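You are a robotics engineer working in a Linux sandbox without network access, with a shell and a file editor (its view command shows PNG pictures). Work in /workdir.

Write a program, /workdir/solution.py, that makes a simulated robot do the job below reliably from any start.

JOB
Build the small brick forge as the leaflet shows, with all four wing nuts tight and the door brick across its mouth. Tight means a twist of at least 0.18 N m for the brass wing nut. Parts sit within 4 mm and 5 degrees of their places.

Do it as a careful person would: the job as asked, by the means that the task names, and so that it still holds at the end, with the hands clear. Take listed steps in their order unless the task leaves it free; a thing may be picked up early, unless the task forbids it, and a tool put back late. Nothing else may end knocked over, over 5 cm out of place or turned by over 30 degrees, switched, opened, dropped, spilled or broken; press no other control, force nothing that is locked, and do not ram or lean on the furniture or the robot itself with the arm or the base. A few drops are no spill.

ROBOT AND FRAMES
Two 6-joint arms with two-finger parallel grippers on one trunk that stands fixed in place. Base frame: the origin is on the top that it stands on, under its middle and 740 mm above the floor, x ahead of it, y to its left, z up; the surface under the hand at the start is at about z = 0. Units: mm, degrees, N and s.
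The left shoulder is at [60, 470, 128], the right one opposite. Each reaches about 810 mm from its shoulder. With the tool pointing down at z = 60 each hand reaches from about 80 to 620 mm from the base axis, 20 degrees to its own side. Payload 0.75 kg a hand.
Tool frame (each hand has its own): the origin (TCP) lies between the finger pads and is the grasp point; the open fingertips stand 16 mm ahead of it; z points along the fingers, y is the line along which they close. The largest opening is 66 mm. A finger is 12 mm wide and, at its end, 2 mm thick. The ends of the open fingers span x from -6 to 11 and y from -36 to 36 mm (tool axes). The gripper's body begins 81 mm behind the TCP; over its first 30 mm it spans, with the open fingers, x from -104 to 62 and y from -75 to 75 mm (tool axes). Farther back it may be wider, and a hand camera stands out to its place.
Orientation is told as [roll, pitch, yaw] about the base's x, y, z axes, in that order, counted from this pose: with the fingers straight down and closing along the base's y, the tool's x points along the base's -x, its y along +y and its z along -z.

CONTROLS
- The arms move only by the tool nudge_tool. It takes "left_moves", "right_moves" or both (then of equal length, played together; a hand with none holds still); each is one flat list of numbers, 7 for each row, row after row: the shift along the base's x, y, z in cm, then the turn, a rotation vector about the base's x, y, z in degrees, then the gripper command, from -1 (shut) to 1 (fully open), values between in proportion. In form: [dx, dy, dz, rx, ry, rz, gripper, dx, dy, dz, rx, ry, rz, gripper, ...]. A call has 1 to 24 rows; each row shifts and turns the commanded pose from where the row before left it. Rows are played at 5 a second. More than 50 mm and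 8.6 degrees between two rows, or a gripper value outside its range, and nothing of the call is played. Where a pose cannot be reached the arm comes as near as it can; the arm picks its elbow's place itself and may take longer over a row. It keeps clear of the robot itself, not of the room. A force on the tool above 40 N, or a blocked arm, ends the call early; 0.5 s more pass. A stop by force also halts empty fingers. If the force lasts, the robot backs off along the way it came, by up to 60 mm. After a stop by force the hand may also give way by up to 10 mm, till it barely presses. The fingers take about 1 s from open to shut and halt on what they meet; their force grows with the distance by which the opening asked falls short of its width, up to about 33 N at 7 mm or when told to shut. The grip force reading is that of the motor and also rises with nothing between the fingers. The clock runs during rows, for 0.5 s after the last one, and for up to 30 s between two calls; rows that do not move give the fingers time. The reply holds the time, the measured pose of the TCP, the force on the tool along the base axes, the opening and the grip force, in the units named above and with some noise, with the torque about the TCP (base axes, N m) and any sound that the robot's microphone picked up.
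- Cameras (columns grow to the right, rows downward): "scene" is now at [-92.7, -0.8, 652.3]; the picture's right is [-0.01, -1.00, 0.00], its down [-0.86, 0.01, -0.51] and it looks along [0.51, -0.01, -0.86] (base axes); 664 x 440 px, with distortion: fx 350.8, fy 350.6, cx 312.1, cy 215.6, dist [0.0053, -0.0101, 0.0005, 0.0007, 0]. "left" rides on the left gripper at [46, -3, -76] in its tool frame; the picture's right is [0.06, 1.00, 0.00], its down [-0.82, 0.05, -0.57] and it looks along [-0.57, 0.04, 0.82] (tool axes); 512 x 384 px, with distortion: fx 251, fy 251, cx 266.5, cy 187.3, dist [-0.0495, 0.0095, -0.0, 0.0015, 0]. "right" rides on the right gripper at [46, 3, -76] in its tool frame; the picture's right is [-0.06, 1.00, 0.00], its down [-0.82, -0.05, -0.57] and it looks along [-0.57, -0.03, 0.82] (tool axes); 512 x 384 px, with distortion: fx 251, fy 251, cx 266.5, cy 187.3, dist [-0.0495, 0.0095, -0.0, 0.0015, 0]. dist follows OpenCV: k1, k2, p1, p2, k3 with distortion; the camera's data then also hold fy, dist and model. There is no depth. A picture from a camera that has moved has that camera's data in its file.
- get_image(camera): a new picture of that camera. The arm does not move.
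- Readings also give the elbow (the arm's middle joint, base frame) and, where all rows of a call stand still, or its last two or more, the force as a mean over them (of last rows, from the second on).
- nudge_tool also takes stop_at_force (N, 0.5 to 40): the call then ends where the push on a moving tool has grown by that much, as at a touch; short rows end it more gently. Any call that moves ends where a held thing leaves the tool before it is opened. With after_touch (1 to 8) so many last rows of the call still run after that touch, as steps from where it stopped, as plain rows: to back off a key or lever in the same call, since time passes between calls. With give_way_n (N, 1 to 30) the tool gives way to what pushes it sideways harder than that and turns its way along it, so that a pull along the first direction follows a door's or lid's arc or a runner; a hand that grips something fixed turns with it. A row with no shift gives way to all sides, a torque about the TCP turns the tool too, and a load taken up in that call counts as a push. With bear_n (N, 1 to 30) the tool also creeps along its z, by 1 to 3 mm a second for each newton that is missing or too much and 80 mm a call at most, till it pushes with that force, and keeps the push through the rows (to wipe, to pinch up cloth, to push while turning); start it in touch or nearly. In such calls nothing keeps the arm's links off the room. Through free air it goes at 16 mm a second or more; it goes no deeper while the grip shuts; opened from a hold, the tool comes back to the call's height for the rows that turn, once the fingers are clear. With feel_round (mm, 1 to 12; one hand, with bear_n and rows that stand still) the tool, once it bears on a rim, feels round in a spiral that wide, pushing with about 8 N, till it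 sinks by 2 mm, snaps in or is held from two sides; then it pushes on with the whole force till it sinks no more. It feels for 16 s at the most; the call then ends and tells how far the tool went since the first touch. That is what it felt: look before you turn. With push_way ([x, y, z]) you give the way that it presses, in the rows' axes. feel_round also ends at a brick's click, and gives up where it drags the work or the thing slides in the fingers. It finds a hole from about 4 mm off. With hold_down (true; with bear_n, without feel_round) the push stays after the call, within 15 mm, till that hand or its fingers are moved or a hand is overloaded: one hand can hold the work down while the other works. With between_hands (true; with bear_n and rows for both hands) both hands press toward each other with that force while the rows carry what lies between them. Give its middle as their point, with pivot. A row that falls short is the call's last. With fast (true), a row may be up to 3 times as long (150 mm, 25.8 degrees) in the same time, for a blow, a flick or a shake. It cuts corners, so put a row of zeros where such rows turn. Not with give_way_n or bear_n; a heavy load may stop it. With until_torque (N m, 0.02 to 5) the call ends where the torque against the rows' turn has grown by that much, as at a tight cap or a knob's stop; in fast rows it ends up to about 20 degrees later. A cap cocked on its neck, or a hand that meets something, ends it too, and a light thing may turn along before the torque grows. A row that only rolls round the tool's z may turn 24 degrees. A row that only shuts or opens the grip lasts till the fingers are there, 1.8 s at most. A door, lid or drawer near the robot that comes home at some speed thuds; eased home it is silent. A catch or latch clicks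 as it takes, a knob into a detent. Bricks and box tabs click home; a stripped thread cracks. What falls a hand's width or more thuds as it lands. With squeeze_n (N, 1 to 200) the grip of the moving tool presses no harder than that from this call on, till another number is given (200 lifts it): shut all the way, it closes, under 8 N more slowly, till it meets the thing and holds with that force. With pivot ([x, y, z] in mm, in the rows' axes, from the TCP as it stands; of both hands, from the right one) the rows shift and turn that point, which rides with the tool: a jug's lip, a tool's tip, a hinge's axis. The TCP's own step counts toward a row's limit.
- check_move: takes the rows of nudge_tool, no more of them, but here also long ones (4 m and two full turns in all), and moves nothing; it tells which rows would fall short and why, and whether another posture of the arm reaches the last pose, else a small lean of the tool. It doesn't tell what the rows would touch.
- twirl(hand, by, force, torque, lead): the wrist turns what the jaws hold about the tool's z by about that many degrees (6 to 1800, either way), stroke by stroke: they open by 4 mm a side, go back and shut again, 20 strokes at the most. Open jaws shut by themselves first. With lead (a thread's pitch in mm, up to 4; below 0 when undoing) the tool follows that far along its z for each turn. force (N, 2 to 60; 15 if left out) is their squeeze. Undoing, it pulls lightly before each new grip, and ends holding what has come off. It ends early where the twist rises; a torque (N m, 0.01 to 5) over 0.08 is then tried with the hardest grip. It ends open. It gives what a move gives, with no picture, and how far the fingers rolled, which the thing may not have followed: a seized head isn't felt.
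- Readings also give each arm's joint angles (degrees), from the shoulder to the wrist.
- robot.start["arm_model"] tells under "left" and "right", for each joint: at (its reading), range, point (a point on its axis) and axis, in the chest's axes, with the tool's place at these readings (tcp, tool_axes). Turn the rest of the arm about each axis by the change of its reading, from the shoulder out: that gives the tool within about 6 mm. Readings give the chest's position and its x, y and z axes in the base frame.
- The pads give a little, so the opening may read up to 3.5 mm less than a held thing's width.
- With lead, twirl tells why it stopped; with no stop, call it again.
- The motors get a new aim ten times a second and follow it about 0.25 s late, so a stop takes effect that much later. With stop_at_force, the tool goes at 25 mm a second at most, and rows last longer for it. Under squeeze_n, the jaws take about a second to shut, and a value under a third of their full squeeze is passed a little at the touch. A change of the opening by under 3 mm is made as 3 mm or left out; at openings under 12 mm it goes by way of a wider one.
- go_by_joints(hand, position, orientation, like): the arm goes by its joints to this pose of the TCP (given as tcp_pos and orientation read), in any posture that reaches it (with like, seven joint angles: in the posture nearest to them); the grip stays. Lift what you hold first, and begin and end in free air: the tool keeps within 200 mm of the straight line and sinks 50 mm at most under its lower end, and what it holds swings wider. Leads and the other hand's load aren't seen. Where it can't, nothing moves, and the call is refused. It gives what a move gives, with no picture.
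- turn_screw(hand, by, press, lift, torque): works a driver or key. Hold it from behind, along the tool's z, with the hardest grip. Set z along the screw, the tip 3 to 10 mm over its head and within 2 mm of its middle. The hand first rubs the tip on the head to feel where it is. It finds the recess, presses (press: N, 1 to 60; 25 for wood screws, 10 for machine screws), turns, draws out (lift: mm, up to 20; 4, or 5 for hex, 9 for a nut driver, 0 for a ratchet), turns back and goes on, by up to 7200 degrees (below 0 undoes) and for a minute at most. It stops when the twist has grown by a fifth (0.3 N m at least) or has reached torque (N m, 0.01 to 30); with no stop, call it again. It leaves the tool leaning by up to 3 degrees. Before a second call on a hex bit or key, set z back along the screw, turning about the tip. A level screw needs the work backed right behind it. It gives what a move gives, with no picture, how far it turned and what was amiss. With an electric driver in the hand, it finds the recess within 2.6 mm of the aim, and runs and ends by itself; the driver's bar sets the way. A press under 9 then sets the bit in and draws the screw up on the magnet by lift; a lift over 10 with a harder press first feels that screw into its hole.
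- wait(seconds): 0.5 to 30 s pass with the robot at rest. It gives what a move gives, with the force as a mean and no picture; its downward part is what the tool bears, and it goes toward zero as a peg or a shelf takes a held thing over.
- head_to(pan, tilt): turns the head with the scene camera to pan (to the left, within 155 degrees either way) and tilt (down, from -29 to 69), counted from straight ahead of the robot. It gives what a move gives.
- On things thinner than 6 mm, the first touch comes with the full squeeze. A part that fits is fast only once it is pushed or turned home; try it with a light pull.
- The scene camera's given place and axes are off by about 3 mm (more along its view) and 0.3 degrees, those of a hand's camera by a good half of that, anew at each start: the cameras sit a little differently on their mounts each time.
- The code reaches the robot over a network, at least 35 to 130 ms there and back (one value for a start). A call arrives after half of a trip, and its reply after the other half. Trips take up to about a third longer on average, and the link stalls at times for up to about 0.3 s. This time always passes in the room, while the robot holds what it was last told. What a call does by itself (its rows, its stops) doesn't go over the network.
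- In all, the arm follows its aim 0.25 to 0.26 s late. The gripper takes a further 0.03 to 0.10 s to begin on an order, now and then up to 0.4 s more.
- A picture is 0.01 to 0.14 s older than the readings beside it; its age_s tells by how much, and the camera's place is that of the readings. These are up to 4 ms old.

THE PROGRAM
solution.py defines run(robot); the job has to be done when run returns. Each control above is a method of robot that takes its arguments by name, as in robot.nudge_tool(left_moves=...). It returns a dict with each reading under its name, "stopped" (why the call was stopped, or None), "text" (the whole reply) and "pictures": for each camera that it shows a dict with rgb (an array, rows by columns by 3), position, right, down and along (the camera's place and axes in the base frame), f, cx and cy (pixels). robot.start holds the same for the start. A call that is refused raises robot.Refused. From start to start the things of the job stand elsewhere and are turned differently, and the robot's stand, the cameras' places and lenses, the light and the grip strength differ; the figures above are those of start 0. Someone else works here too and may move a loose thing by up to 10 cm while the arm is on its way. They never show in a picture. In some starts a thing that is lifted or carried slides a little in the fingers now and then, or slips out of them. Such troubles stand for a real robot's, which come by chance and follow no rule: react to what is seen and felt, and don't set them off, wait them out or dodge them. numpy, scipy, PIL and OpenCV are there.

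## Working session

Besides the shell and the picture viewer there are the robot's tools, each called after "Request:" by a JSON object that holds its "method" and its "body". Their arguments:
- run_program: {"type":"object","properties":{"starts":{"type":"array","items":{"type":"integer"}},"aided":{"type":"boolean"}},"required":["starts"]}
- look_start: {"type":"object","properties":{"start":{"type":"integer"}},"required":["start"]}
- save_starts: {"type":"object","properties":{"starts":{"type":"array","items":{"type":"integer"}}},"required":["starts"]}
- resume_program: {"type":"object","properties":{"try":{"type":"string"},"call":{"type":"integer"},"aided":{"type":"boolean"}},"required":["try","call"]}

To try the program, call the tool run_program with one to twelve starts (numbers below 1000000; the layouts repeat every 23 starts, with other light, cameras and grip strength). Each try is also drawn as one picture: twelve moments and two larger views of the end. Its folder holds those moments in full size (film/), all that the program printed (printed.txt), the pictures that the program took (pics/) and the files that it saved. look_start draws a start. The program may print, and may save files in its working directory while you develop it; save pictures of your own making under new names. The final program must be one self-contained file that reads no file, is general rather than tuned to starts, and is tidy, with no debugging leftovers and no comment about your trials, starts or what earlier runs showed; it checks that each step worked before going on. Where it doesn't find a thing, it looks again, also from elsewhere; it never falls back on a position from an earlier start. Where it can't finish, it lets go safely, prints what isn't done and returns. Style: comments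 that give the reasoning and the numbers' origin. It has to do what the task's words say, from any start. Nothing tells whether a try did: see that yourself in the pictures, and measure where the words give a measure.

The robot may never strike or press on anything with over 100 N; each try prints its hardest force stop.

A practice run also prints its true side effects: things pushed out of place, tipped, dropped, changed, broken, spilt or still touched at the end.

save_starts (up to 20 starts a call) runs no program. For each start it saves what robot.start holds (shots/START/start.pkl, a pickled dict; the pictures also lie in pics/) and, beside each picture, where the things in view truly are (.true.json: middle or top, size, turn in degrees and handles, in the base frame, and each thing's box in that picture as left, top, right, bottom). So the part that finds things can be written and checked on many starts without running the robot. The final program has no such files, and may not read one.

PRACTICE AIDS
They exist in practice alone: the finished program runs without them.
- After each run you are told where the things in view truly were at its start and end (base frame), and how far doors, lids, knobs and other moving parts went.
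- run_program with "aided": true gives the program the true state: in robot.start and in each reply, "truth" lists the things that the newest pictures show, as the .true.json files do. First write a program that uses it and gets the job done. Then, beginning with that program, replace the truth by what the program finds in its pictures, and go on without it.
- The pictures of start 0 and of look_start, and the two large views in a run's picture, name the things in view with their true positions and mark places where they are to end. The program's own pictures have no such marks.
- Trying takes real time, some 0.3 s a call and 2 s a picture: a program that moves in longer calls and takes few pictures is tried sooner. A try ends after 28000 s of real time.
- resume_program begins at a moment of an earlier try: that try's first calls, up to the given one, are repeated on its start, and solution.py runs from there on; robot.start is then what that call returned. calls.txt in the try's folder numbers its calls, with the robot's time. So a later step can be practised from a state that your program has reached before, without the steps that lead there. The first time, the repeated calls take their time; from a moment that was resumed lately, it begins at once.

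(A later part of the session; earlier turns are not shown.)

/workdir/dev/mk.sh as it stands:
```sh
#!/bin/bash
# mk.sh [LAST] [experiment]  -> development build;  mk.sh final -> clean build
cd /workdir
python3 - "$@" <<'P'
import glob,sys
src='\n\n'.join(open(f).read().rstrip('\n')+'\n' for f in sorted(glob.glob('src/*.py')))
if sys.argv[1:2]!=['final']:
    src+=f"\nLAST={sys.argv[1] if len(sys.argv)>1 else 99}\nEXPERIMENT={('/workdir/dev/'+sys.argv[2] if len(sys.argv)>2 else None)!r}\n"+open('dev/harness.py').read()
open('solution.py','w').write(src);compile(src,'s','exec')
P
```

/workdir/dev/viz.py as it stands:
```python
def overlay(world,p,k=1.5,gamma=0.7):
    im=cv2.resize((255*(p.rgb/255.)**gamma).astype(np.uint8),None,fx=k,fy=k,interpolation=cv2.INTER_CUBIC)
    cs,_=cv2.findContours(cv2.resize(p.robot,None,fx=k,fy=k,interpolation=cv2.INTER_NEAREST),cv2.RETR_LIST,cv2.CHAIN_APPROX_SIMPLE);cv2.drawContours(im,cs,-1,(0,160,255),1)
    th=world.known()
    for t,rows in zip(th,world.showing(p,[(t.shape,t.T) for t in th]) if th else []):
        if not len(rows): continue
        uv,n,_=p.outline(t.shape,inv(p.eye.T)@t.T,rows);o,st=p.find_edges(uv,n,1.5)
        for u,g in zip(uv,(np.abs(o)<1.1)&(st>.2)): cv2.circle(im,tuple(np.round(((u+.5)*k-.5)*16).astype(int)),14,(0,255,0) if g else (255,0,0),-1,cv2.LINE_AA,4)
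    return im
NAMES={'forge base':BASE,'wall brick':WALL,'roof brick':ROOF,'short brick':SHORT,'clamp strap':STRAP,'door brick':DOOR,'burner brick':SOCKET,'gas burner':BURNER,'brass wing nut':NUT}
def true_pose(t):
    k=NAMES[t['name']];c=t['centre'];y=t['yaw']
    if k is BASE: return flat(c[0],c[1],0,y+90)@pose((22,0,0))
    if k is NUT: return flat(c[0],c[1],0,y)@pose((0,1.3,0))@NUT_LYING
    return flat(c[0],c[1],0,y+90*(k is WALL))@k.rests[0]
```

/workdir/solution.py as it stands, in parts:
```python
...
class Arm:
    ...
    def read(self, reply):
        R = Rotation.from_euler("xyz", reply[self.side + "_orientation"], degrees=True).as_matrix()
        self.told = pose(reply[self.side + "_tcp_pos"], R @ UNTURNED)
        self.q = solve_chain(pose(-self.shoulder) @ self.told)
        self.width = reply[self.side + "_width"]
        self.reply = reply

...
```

```bash
cd /workdir; cat src/80_steps.py; cat dev/harness.py
```

```text
# ---------------------------------------------------------------------------
# The job, step by step.
# ---------------------------------------------------------------------------


class Job(Hands):
    def __init__(self, robot):
        super().__init__(robot)
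        self.parts = {}  # the part that was built in at each step
        self.done = set()

    def build(self):
        self.survey()
        if not self.world.known(BASE):
            self.seek(BASE)
        self.calibrate()
        if self.missing():  # the strip behind the base is hidden from the head
            self.look_for(self.world.base.T[:3, 3] + 150 * X, self.missing())
        for number in range(len(STEPS)):
            self.step(number)

    def step(self, number):
        """Works at a step, by whatever the state of its part calls for, till it is done."""
        kind, place = STEPS[number]
        trouble, last, patience = None, "it is not in its place", 24
        while patience > 0:
            patience -= 1
            self.attempt = None
            try:
                if trouble:
                    trouble = None
                    self.recover()
                part = self.parts.get(number)
                if part and part.built_in:
                    if kind is NUT:
                        self.screw_down(part)
                    self.done.add(number)
                    return
                self.advance(number, kind, place)
            except (Trouble, self.robot.Refused) as error:
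                trouble = last = error
                self.plan.mishaps += [self.attempt] if self.attempt else []
                patience -= 12 * isinstance(error, Missing)  # the whole table is searched twice at the most
        raise Trouble(f"gave up on the {kind.name}: {last}")

    def advance(self, number, kind, place):
        """Finds the part for a step, or brings it one pick and place nearer."""
        world = self.world
        held = [arm.load for arm in world.arms if arm.load]
        if not held:
            self.glance()
            if self.rescue(number):
                return
        if not self.loose(kind):
            self.seek(kind)
        goal = forge_goal(kind, world.base.T @ place)
        if kind is BURNER:  # it goes where the hole has come to lie
            goal.T[:2, 3] = world.known(SOCKET)[0].T[:2, 3]
        for thing in held or sorted(self.loose(kind), key=lambda t: (self.plan.is_awkward(t), norm(t.T[:2, 3] - goal.T[:2, 3]))):
            if thing.sketchy:
                self.inspect(thing)
                return
            if not held and self.free_up(thing):
                return
            way = self.plan.route(thing, goal)
            if way:
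                if self.carry(thing, way):
                    self.parts[number] = thing
                    thing.built_in = True
                return
        raise Trouble(f"no way to bring the {kind.name} to its place")

    def to_come(self, first, last=None):
        """The shapes and poses of the parts of these steps, as they will stand in the forge."""
        return [(kind.shape, self.world.base.T @ place) for kind, place in STEPS[first:last]]

    def rescue(self, number):
        """Takes away a part that the growing forge would wall in. Returns whether there was anything to do."""
        world, plan = self.world, self.plan
        due = {kind: step for step, (kind, _) in enumerate(STEPS)}
        for thing in world.known():
            # A hand spans 112 mm from its axis, so only what lies that near the base can be walled in.
            if (thing.built_in or due.get(thing.kind, 0) <= number or number >= due[STRAP]
                    or clearance(thing.shape, thing.T, BASE.shape, world.base.T, 110) >= 110):
                continue
            if thing.sketchy:
                self.inspect(thing)
                return True
            gone = [t for t in world.known() if not t.built_in and due.get(t.kind, len(STEPS)) < due[thing.kind]]
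            later = plan.obstacles(thing, *gone) + self.to_come(number, min(due[thing.kind], due[STRAP] + 1))
            if plan.effort(thing.kind, thing.T, later) > 3.5 and (self.free_up(thing) or self.put_aside(thing)):
                return True
        return False

    def put_aside(self, thing, *others):
        """Takes a part away from the forge and from some others. Returns whether there was a way to."""
        if thing.sketchy:
            self.inspect(thing)
            return True
        way = self.plan.aside(thing, [(BERTH, flat(*t.T[:2, 3], 0, 0)) for t in (self.world.base, *others)])
        if way:
            self.carry(thing, way)
        return bool(way)

    def free_up(self, thing):
        """For a part that can hardly be taken, puts aside a neighbour that is in the way, or else pushes
        the part itself. Returns whether it did."""
        if not self.plan.is_awkward(thing):
            return False
        others = [t for t in self.world.known() if t is not thing and not t.built_in and t.kind not in (BASE, LEAFLET, HOLDER)]
        others = sorted(others, key=lambda t: norm(t.T[:2, 3] - thing.T[:2, 3]))[:4]
        for some in [*itertools.combinations(others, 1), *itertools.combinations(others, 2)]:
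            if not self.plan.is_awkward(thing, *some) and self.put_aside(some[0], thing):
                return True
        push = thing.kind is not BURNER and self.plan.shove(thing)  # the burner would topple
        if push:
            self.shove(thing, push)
        return bool(push)

    def carry(self, thing, way):
        """One pick and place. Returns whether the part is now in the forge."""
        _, pick, end, place = way
        base = self.world.base
        local = inv(base.T) @ end.T
        if thing is not pick.arm.load:
            self.pick(thing, pick)
        thing.failures += end.final or thing.failures % 3 == 2
        self.place(end._replace(T=base.T @ local) if end.final else end, place)
        if end.final and thing.kind is not NUT:
            self.check_place(pick.arm, thing, local)
        return end.final

    def check_place(self, arm, thing, local):
        """Looks whether a part that was let go sits in its place. It is first tried there, and only then sought around it."""
        world, free = self.world, thing.kind in (SHORT, SOCKET, DOOR)
        near, wide = spread((1.5, 1.5, 0.4), (0.3, 0.3, 1.5)) * (1 if free else 0.25), spread((6, 6, 6), (4, 4, 6))
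        for attempt in range(2):
            world.set(thing, world.base.T @ local, near, world.base)
            picture = self.look(arm) if attempt == 0 else self.view_by_either(thing.T[:3, 3], 90) or self.look(arm)
            support = picture.supports.get(thing, 0)
            if support < 0.55:
                world.set(thing, world.base.T @ local, wide, world.base)
                if world.fit(picture, [thing]).get(thing, 0) < max(0.55, support + 0.2):
                    continue
            far, angle = gap(thing.local, local)
            if far < (2.6 if thing.kind is DOOR else 3.2) and (angle < 4 or thing.kind is BURNER):
                return
            if attempt:
                raise Trouble(f"the {thing.kind.name} sits {far:.1f} mm and {angle:.1f} degrees off")
        if support < 0.3:
            world.lose(thing)
            self.vanished = True
            raise Trouble(f"the {thing.kind.name} does not show in its place")
        world.set(thing, world.base.T @ local, near, world.base)

    def recover(self):
        """Frees the hands after something went wrong, and finds out what they still hold."""
        world = self.world
        for arm in world.arms:
            arm.call("wait", seconds=0.5)
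            arm.bend_elbow()
            thing = arm.load
            if thing and arm.is_empty():
                world.set_down(thing, flat(*thing.T[:2, 3], 0, yaw_of(thing.T)) @ thing.kind.upright, 20, 20)
                thing.sketchy, arm.load = True, None
            if not arm.load and arm.width < 24:
                arm.set_opening(30)
            self.lift_clear(arm, 0)
            if self.vanished:  # it may now stand anywhere near, up to the burner's height
                self.rise(arm, max(0.0, 165 - move(arm.T, TIPS)[2]))
        if world.base.doubts:
            self.survey()

    def finish(self):
        """Puts down what a hand still holds, takes the hands away and tells how things stand."""
        for arm in self.world.arms:
            try:
                if arm.load:
                    way = self.plan.relay(arm.load, [self.plan.as_held(arm)], [], self.plan.obstacles(arm.load))
                    if way:
                        self.place(*way[2:])
                self.lift_clear(arm, 0)
                self.park(arm)
            except (Trouble, self.robot.Refused) as trouble:
                print(f"The {arm.side} hand could not be cleared: {trouble}.")
        left = [STEPS[number][0].name for number in range(len(STEPS)) if number not in self.done]
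        print("Not done: " + ", ".join(left) + "." if left else "The forge is built and its wing nuts are tight.")


def run(robot):
    job = Job(robot)
    try:
        job.build()
    except (Trouble, robot.Refused) as trouble:
        print(f"Stopped: {trouble}.")
    job.finish()

# ======================= development harness =======================
import pickle, os, time, traceback, glob
CAP = int(open('/workdir/dev/CAP').read())
np.set_printoptions(precision=2, suppress=True, linewidth=200)
exec(open('/workdir/dev/viz.py').read())
class Dev:
    own = 0; calls = 0; t = 0; depth = 0; job = None; frozen = None
def say(*a):
    with open('notes.txt', 'a') as f: print(f'[{Dev.calls} {Dev.t:.0f}s]' + '  ' * Dev.depth, *a, file=f)
class Spy:
    def __init__(s, robot): s.robot = robot; s.start = robot.start; s.Refused = robot.Refused
    def __getattr__(s, name):
        def f(**k):
            Dev.own += 1
            if Dev.own > CAP: raise SystemExit
            r = getattr(s.robot, name)(**k); Dev.calls += 1; Dev.t = r.get('time_s', Dev.t); Dev.last = r
            extra = [l for l in r['text'].split('\n') if not l.startswith(('left_', 'right_', 'chest', 'head pan', 'time_s', 'taken')) and 'allow a turn' not in l and l.strip()]
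            if extra or r['stopped']: say('  !!', name, r['stopped'], str(extra)[:400])
            if name == 'get_image':
                with open('pics.pkl', 'ab') as g: pickle.dump((Dev.calls, k['camera'], {a: b for a, b in r['pictures'][k['camera']].items() if a != 'rgb'}, r.get('truth'), snapshot(Dev.job) if os.path.exists('/workdir/dev/SNAP') else None), g)
            return r
        return f
def brief(a):
    if isinstance(a, Arm): return a.side
    if isinstance(a, Node): return f'{a.kind.name}@{a.T[:3,3].round(1)}/{yaw_of(a.T):.0f}' if a.local is not None else a.kind.name
    if isinstance(a, Kind): return a.name
    if isinstance(a, Stop): return f'Stop({a.arm.side} {brief(a.tool)} o{a.opening:.0f} d{a.drop})'
    if isinstance(a, Goal): return f'Goal({brief(a.T)} {a.final})'
    if isinstance(a, np.ndarray) and a.shape == (4, 4): return f'<{a[:3,3].round(1)} y{yaw_of(a):.0f} t{tilt_of(a):.0f}>'
    if isinstance(a, Picture) or callable(a): return '.'
    if isinstance(a, (list, tuple)): return '[' + ','.join(brief(x) for x in a[:6]) + ']'
    return str(a)[:70]
def trace(cls, name):
    f = getattr(cls, name)
    def g(self, *a, **k):
        say(name, *[brief(x) for x in a]); Dev.depth += 1
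        try: return f(self, *a, **k)
        except Trouble as e:
            if not hasattr(e, 'told'): e.told = 1; say('TROUBLE', e)
            raise
        finally: Dev.depth -= 1
    setattr(cls, name, g)
for c in Job.__mro__[:-1]:
  for n, f in list(vars(c).items()):
    if callable(f) and n not in ('__init__', 'look', 'missing', 'make_way', 'park', 'check_load', 'rise', 'build', 'travel', 'loose', 'seen', 'review', 'check_forge', 'fork_angles', 'view_by_either', 'advance', 'glance', 'lift_clear', 'blends_in', 'free_up', 'rescue', 'to_come'): trace(c, n)
for n in ('advance', 'check_load', 'check_forge', 'travel'):
    def quiet(f):
        def g(self, *a, **k):
            try: return f(self, *a, **k)
            except Trouble as e:
                if not hasattr(e, 'told'): e.told = 1; say('TROUBLE', e)
                raise
        return g
    setattr(Job, n, quiet(getattr(Job, n)))
def wrap(cls, name):
    def deco(h):
        f = getattr(cls, name); setattr(cls, name, lambda self, *a, **k: h(f, self, *a, **k))
    return deco
def shot(w, p, tag=''):
    os.makedirs('ov', exist_ok=True); cv2.imwrite(f'ov/{Dev.calls:04d}{tag}.jpg', overlay(w, p)[:, :, ::-1], [1, 88])
@wrap(World, 'look')
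def _(f, w, cam):
    before = {t: t.local.copy() for t in w.known()}; arm = w.eyes[cam].parent; t0 = time.process_time()
    T0 = arm.T; p = f(w, cam)
    txt = ' '.join(f'{t.kind.name[:6]}{"*" if t.parent in w.arms else ""}:{s:.2f}' + (f'({gap(before[t], t.local)[0]:.1f},{gap(before[t], t.local)[1]:.1f})' if max(gap(before[t], t.local)) > 0.5 else '') for t, s in p.supports.items())
    say('look', cam, f'corr {twist_between(T0, arm.T)[:3].round(1)} {gap(T0, arm.T)[1]:.1f}' if cam != 'scene' else '', txt, f'cpu {time.process_time() - t0:.1f}')
    shot(w, p); return p
@wrap(World, 'detect')
def _(f, w, p, kinds, *a, **k):
    t0 = time.process_time(); r = f(w, p, kinds, *a, **k)
    if r: say('found', [(brief(t), round(float(t.merit), 2)) for t in r], f'cpu {time.process_time() - t0:.1f}'); shot(w, p, 'd')
    return r
@wrap(Arm, 'settle')
def _(f, arm, goal, slack, point=(0, 0, 0), **k):
    c = Dev.calls; m0 = arm.miss(goal, point); r = f(arm, goal, slack, point, **k)
    say('settle', (m0 / [1, 1, 1, DEG, DEG, DEG]).round(1), '->', (arm.miss(goal, point) / [1, 1, 1, DEG, DEG, DEG]).round(2), Dev.calls - c, 'calls'); return r
@wrap(Arm, 'follow')
def _(f, arm, path, pace=40, free=True):
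    q0 = arm.q.copy(); f(arm, path, pace, free)
    with open('moves.pkl', 'ab') as g: pickle.dump(dict(call=Dev.calls, side=arm.side, q0=q0, path=path, aim=arm.aim, q=arm.q, free=free, pace=pace, load=arm.load and arm.load.kind.name, com=arm.load and arm.load.local[:3, 3], F=arm.reply[arm.side + '_contact_force']), g)
    if pace != 40: say('follow', len(path), pace, '' if free else 'contact', 'lag', twist_between(arm.T, arm.tool_at(path[-1]))[:3].round(1), 'at', arm.T[:3, 3].round(1), 'q3', round(arm.q[2]), 'F', arm.reply[arm.side + '_contact_force'], 'w', arm.width)
@wrap(Arm, 'set_opening')
def _(f, arm, *a, **k):
    f(arm, *a, **k); say('opening', a, arm.width, arm.reply[arm.side + '_grasp_force'])
@wrap(Arm, 'roll')
def _(f, arm, *a, **k):
    q0 = arm.q[5]; b = inv(Dev.job.world.base.T); t0 = move(b @ arm.T, TIPS); w0 = arm.width; r = f(arm, *a, **k)
    say('roll', round(q0), '->', round(arm.q[5], 1), 'STOP' if r else '', 'tips', t0.round(1), move(b @ arm.T, TIPS).round(1), 'lean', round(180 - tilt_of(arm.T), 1), 'q3', round(arm.q[2]), 'tw', round(arm.twist, 2), 'w', w0, arm.width); return r
@wrap(Hands, 'height_of')
def _(f, job, arm, nut):
    r = f(job, arm, nut); say('height', round(r, 2), brief(nut), [(t['centre'], t['yaw']) for t in Dev.last.get('truth', []) if 'nut' in t['name'] and t['centre'][2] > 100 or 'base' in t['name']]); return r
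@wrap(World, 'follow_forge')
def _(f, w, p, c):
    was = w.base.local; f(w, p, c)
    if w.base.local is not was: say('FORGE MOVED', np.round(gap(was, w.base.local), 1), [round(p.supports[t], 2) for t in w.forge() if t in p.supports])
@wrap(Planner, 'route')
def _(f, pl, *a):
    t0 = time.process_time(); r = f(pl, *a); say('route', brief(r), f'cpu {time.process_time() - t0:.1f}'); return r
@wrap(Job, 'step')
def _(f, job, number):
    checkpoint(job, number)
    if number >= LAST: raise SystemExit
    return f(job, number)
def snapshot(job):
    w = job.world; ix = lambda n: None if n is None else w.nodes.index(n)
    nodes = [{k: (('#', ix(v)) if isinstance(v, (Node, Arm)) else list(v) if k == 'grip' and v else v) for k, v in vars(n).items() if k not in ('robot', 'kind', 'shape', 'reply')} for n in w.nodes]
    return pickle.dumps(dict(nodes=nodes, P=w.P, rack=w.rack, last_view=w.last_view, parts={k: ix(v) for k, v in job.parts.items()}, finished=job.done, calls=Dev.calls))
def restore(job, blob):
    d = pickle.loads(blob); w = job.world
    for n, s in zip(w.nodes, d['nodes']):
        for k, v in s.items(): setattr(n, k, w.nodes[v[1]] if isinstance(v, tuple) and len(v) == 2 and v[0] == '#' else Grip(*v) if k == 'grip' and v else v)
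    w.P, w.rack, w.last_view = d['P'], d['rack'], d['last_view']
    job.parts = {k: w.nodes[v] for k, v in d.get('parts', d.get('done')).items()}; job.done = d.get('finished', set(job.parts)); Dev.calls = d['calls']
def checkpoint(job, number):
    r = job.robot.wait(seconds=0.5)
    os.makedirs('/workdir/tmp/ck', exist_ok=True)
    key = '_'.join(str(v) for v in [r['time_s']] + [round(x) for x in r['left_tcp_pos'] + r['right_tcp_pos']])
    pickle.dump((number, snapshot(job), r['time_s'], r['left_tcp_pos'] + r['right_tcp_pos']), open(f'/workdir/tmp/ck/{os.path.basename(os.getcwd())}_{Dev.calls}.pkl', 'wb'))
    say('CHECKPOINT step', number, 'call', Dev.calls)
def resume(robot):
    s = robot.start; best = None
    for f in glob.glob('/workdir/tmp/ck/*.pkl'):
        number, blob, t, pos = pickle.load(open(f, 'rb'))
        d = abs(t - s['time_s']) + np.abs(np.array(pos) - (s['left_tcp_pos'] + s['right_tcp_pos'])).max()
        if best is None or d < best[0]: best = d, number, blob, f
    first = pickle.load(open('/workdir/shots/0/start.pkl', 'rb')); robot.start = dict(s, pictures=first['pictures'])
    job = Job(robot); restore(job, best[2]); say('resumed', best[0], best[3])
    for a in job.world.arms:
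        a.read(s)
        if hasattr(a, 'bias'): a.forget_aim(); del a.bias
    return job, best[1]
real_run = globals().get('run')
def run(robot):
    robot = Spy(robot); t0 = time.process_time()
    try:
        if robot.start['time_s'] > 1:
            job, number = resume(robot); Dev.job = job
            if EXPERIMENT: exec(open(EXPERIMENT).read(), globals()); experiment(job)
            else:
                for n in range(number, len(STEPS)): job.step(n)
                if hasattr(job, 'finish'): job.finish()
        elif EXPERIMENT:
            Dev.job = job = Job(robot); exec(open(EXPERIMENT).read(), globals()); experiment(job)
        elif real_run:
            init = Job.__init__
            def hook(s, *a): init(s, *a); Dev.job = s
            Job.__init__ = hook; real_run(robot)
        else:
            Dev.job = job = Job(robot); job.build()
    except SystemExit: pass
    except BaseException:
        say(traceback.format_exc()); print(traceback.format_exc()[-700:])
    w = Dev.job.world
    say('END', [(brief(t), t.built_in) for t in w.known()]); print('calls', Dev.calls, 'time', Dev.t, 'cpu', round(time.process_time() - t0), 'done', len(Dev.job.done), 'troubles', open('notes.txt').read().count('TROUBLE'))
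# fault injection: dev/FAULTS holds a dict {start number: {step: 'drop' | 'base'}}
Dev.step = None
Dev.faults = eval(open('/workdir/dev/FAULTS').read()).get(int(os.getcwd().split('start')[-1]), {})
@wrap(Job, 'step')
def _(f, job, number):
    Dev.step = number; return f(job, number)
@wrap(Job, 'travel')
def _(f, job, arm, T, *a):
    fault = Dev.faults.get(Dev.step)
    if arm.load and fault == 'drop':
        del Dev.faults[Dev.step]; rng = np.random.default_rng(Dev.calls)
        path = job.plan.path(arm, arm.reach(T), arm.width); far = norm(arm.tool_at(path[0])[:3, 3] - arm.T[:3, 3])
        arm.follow([arm.q + (path[0] - arm.q) * min(1, rng.uniform(0, 70) / max(far, 1))], 30)
        was = arm.opening; say('INJECT drop', brief(arm.load)); arm.set_opening(arm.width + 10); arm.set_opening(was)
        raise Trouble('injected drop')
    if arm.load and fault == 'base':
        del Dev.faults[Dev.step]; b = job.world.base; say('INJECT base')
        M = pose((45, -40, 0)) @ about(b.T, 9); b.local = M @ b.local; T = M @ T
    return f(job, arm, T, *a)
```

```bash
cd /workdir; cp -r src tmp/src_v5; dev/mk.sh final; wc -l solution.py; python3 -m pyflakes solution.py 2>/dev/null | head
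```

```text
2263 solution.py
```

Request:
{"method": "run_program", "body": {"starts": [26]}}

```text
start 26: the program ran to its end; ended at 1861 s after 1096 calls; force stops 0; side effects: none; picture: runs/031_start26/film.png
truly, at the start (base frame, mm): forge base middle [331.0, 3.0, 74.0], turned -88.0 degrees; wall brick middle [287.0, 154.0, 16.0], turned -85.0 degrees; wall brick middle [168.0, 72.0, 16.0], turned 176.0 degrees; wall brick middle [428.0, 248.0, 16.0], turned 92.0 degrees; wall brick middle [302.0, 517.0, 16.0], turned -46.0 degrees; short brick middle [515.0, 373.0, 16.0], turned 110.0 degrees; roof brick middle [364.0, -464.0, 16.0], turned 12.0 degrees; clamp strap middle [234.0, -327.0, 15.0], turned -10.0 degrees; short brick middle [177.0, 293.0, 16.0], turned -179.0 degrees; roof brick middle [111.0, -158.0, 16.0], turned -81.0 degrees; clamp strap middle [225.0, -383.0, 15.0], turned -10.0 degrees; burner brick middle [474.0, -202.0, 28.0], turned 99.0 degrees; gas burner middle [280.0, 229.0, 74.0], turned 66.0 degrees; door brick middle [497.0, 63.0, 37.0], turned 85.0 degrees; brass wing nut middle [485.0, -87.0, 5.0], turned 83.0 degrees; brass wing nut middle [599.0, -404.0, 5.0], turned 83.0 degrees
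truly, at the end (base frame, mm): forge base middle [331.0, 3.0, 74.0], turned -88.0 degrees; wall brick middle [351.0, 62.0, 86.0], turned 92.0 degrees; wall brick middle [351.0, 62.0, 54.0], turned -88.0 degrees; wall brick middle [355.0, -55.0, 54.0], turned -89.0 degrees; wall brick middle [355.0, -56.0, 86.0], turned 92.0 degrees; roof brick middle [301.0, 2.0, 118.0], turned 92.0 degrees; clamp strap middle [403.0, 6.0, 136.0], turned -88.0 degrees; roof brick middle [403.0, 6.0, 118.0], turned -88.0 degrees; clamp strap middle [302.0, 2.0, 136.0], turned -88.0 degrees; burner brick middle [353.0, 6.0, 130.0], turned -88.0 degrees; gas burner middle [353.0, 6.0, 181.0], turned -144.0 degrees; door brick middle [259.0, 0.0, 75.0], turned -89.0 degrees; brass wing nut middle [402.0, 64.0, 148.0], turned 65.0 degrees; brass wing nut middle [303.0, -57.0, 148.0], turned 170.0 degrees; brass wing nut middle [405.0, -54.0, 148.0], turned 7.0 degrees; brass wing nut middle [300.0, 61.0, 148.0], turned -41.0 degrees
The forge is built and its wing nuts are tight.
```

View /workdir/runs/031_start26/film.png

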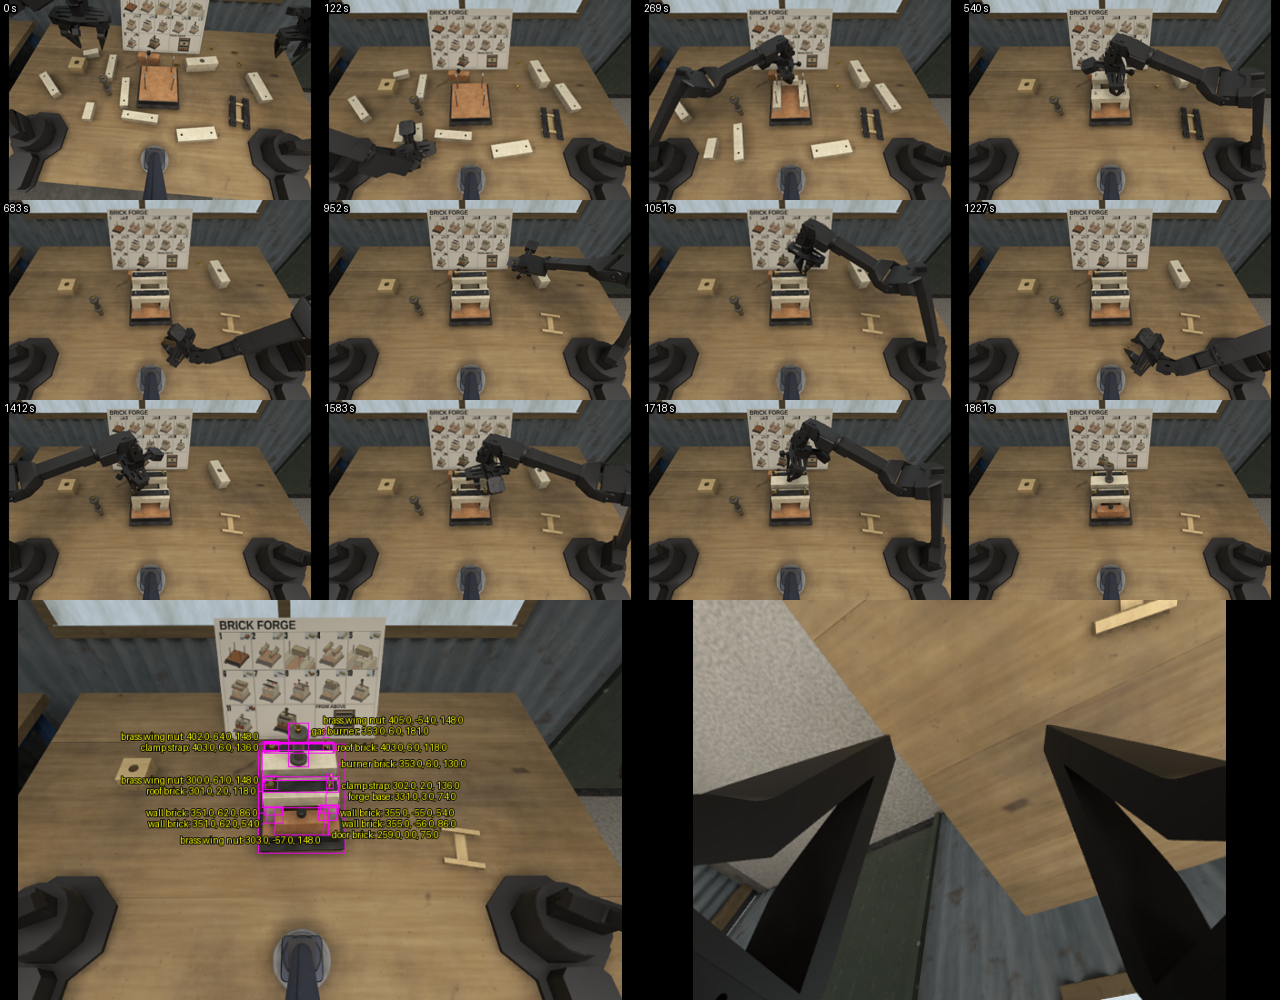

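```bash
cd /workdir; ls runs/031_start26; ls runs/031_start26/film; tail -5 runs/031_start26/calls.txt | cut -c1-300; du -sh runs; df -h . | tail -1
```

```text
calls.txt
film
film.png
pics
printed.txt
solution.py
00_0s.png
01_122s.png
02_269s.png
03_540s.png
04_683s.png
05_952s.png
06_1051s.png
07_1227s.png
08_1412s.png
09_1583s.png
10_1718s.png
11_1861s.png
1092 1850.3 s nudge_tool
1093 1852.2 s nudge_tool
1094 1852.3 s get_image
1095 1858.2 s nudge_tool
1096 1860.5 s nudge_tool
1.9G	runs
/dev/vda        252G  3.6G   78G   5% /
```

```bash
cd /workdir; stat -c '%y %n' solution.py tmp/src_v5 runs/031_start26/* | cut -c12-19,36-; ls -lt --time-style=full-iso runs/031_start26/pics | sed -n '2p;$p'; ls runs/031_start26/pics | wc -l; for d in runs/030_*; do echo $d $(stat -c '%y' $d/notes.txt | cut -c12-19) $(stat -c '%w' $d/notes.txt | cut -c12-19); done; uptime; free -m; ps aux --sort=-%cpu | head -5
```

```text
13:45:27 solution.py
13:45:27 tmp/src_v5
00:00:00 runs/031_start26/calls.txt
14:36:06 runs/031_start26/film
00:00:00 runs/031_start26/film.png
14:34:40 runs/031_start26/pics
14:34:48 runs/031_start26/printed.txt
13:46:43 runs/031_start26/solution.py
-rw-r--r-- 1 agent agent    270 1970-01-01 00:00:00.000000000 +0000 000_left.json
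-rw-r--r-- 1 agent agent 282622 1970-01-01 00:00:00.000000000 +0000 976_right.png
460
runs/030_start15 13:28:00 12:40:28
runs/030_start2 13:35:10 12:40:04
runs/030_start39 13:01:47 12:40:04
runs/030_start40 13:28:44 12:40:27
runs/030_start43 13:06:59 12:40:04
runs/030_start45 13:25:03 12:40:04
 14:36:39 up 10:44,  0 users,  load average: 0.00, 0.04, 0.03
               total        used        free      shared  buff/cache   available
Mem:            3984         351        3669          13         176        3633
Swap:              0           0           0
USER       PID %CPU %MEM    VSZ   RSS TTY      STAT START   TIME COMMAND
root      2676  0.3  0.0      0     0 ?        I    05:05   2:09 [kdamond.0]
root         1  0.3  0.3  68496 15488 ?        S<Ll 03:51   2:07 /process_api --firecracker-init --addr 0.0.0.0:2024 --max-ws-buffer-size 32768 --block-local-connections --log-vsock-port 5002 --control-vsock-port 5001 --listen-vsock-port 2024 --tcp-readiness-only --auth-required
root      7361  0.0  0.0      0     0 ?        I    13:01   0:00 [kworker/1:1-events]
```

```bash
cd /workdir; for d in runs/028_*; do echo $d $(stat -c '%w' $d/notes.txt | cut -c12-19) $(stat -c '%y' $d/notes.txt | cut -c12-19) $(tail -1 $d/printed.txt); done; for d in runs/030_*; do echo $d $(tail -1 $d/printed.txt); done; ls dev; ls /workdir/dev/SNAP; cat dev/CAP; env | grep -i -E "thread|omp|blas"
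```

```text
runs/028_start0 10:42:24 11:11:32 calls 391 time 752.4 cpu 198 done 8 troubles 28
runs/028_start1 10:43:01 11:36:37 calls 967 time 1610.6 cpu 107 done 17 troubles 1
runs/028_start14 10:43:01 11:17:04 calls 598 time 951.5 cpu 128 done 11 troubles 24
runs/028_start4 10:43:00 11:38:35 calls 961 time 1643.0 cpu 112 done 17 troubles 3
runs/028_start5 10:43:02 11:38:15 calls 962 time 1698.4 cpu 114 done 17 troubles 3
runs/028_start6 10:42:24 11:40:58 calls 997 time 1713.1 cpu 99 done 17 troubles 5
runs/028_start8 10:42:23 11:39:31 calls 1002 time 1602.9 cpu 104 done 17 troubles 8
runs/028_start9 10:42:24 10:56:36 calls 238 time 369.8 cpu 61 done 4 troubles 25
runs/030_start15 calls 1051 time 1858.8 cpu 222 done 17 troubles 9
runs/030_start2 calls 1262 time 2088.7 cpu 149 done 16 troubles 27
runs/030_start39 calls 584 time 959.7 cpu 169 done 10 troubles 26
runs/030_start40 calls 1096 time 1908.8 cpu 188 done 16 troubles 30
runs/030_start43 calls 692 time 1079.2 cpu 114 done 10 troubles 13
runs/030_start45 calls 1094 time 1848.4 cpu 171 done 17 troubles 5
CAP
FAULTS
ba.py
ba2.py
ba3.py
ba4.py
ba5.py
base.py
cal.py
cal2.py
cal3.py
cal4.py
cal5.py
ck.py
col.py
e1.py
e2.py
ed.py
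fin.py
fin2.py
fin3.py
harness.py
hold.py
kin.py
lf.py
lf2.py
lf3.py
mk.sh
mv.py
n.py
ov.py
t_b2.py
t_b3.py
t_burner.py
t_d2.py
t_dbg.py
t_detect.py
t_door.py
t_ik.py
t_ik2.py
t_n1.py
t_n2.py
t_n3.py
t_plan.py
t_probe.py
t_probe2.py
t_probe3.py
t_probe4.py
t_probe5.py
t_sag.py
t_sc.py
t_why.py
tb.py
tools.py
viz.py
x1.py
x2.py
x3.py
x4.py
x5.py
xlib.py
2000ls: cannot access '/workdir/dev/SNAP': No such file or directory
```

```bash
cd /workdir; python3 - <<'P'
s=open('dev/harness.py').read()
s=s.replace("'troubles', open('notes.txt').read().count('TROUBLE'))","'troubles', open('notes.txt').read().count('TROUBLE'), 'MB', __import__('resource').getrusage(0).ru_maxrss // 1024)")
open('dev/harness.py','w').write(s)
P
rm -rf runs/00* runs/01*; dev/mk.sh; tail -30 solution.py | head -5
```

```text
        elif real_run:
            init = Job.__init__
            def hook(s, *a): init(s, *a); Dev.job = s
            Job.__init__ = hook; real_run(robot)
        else:
```

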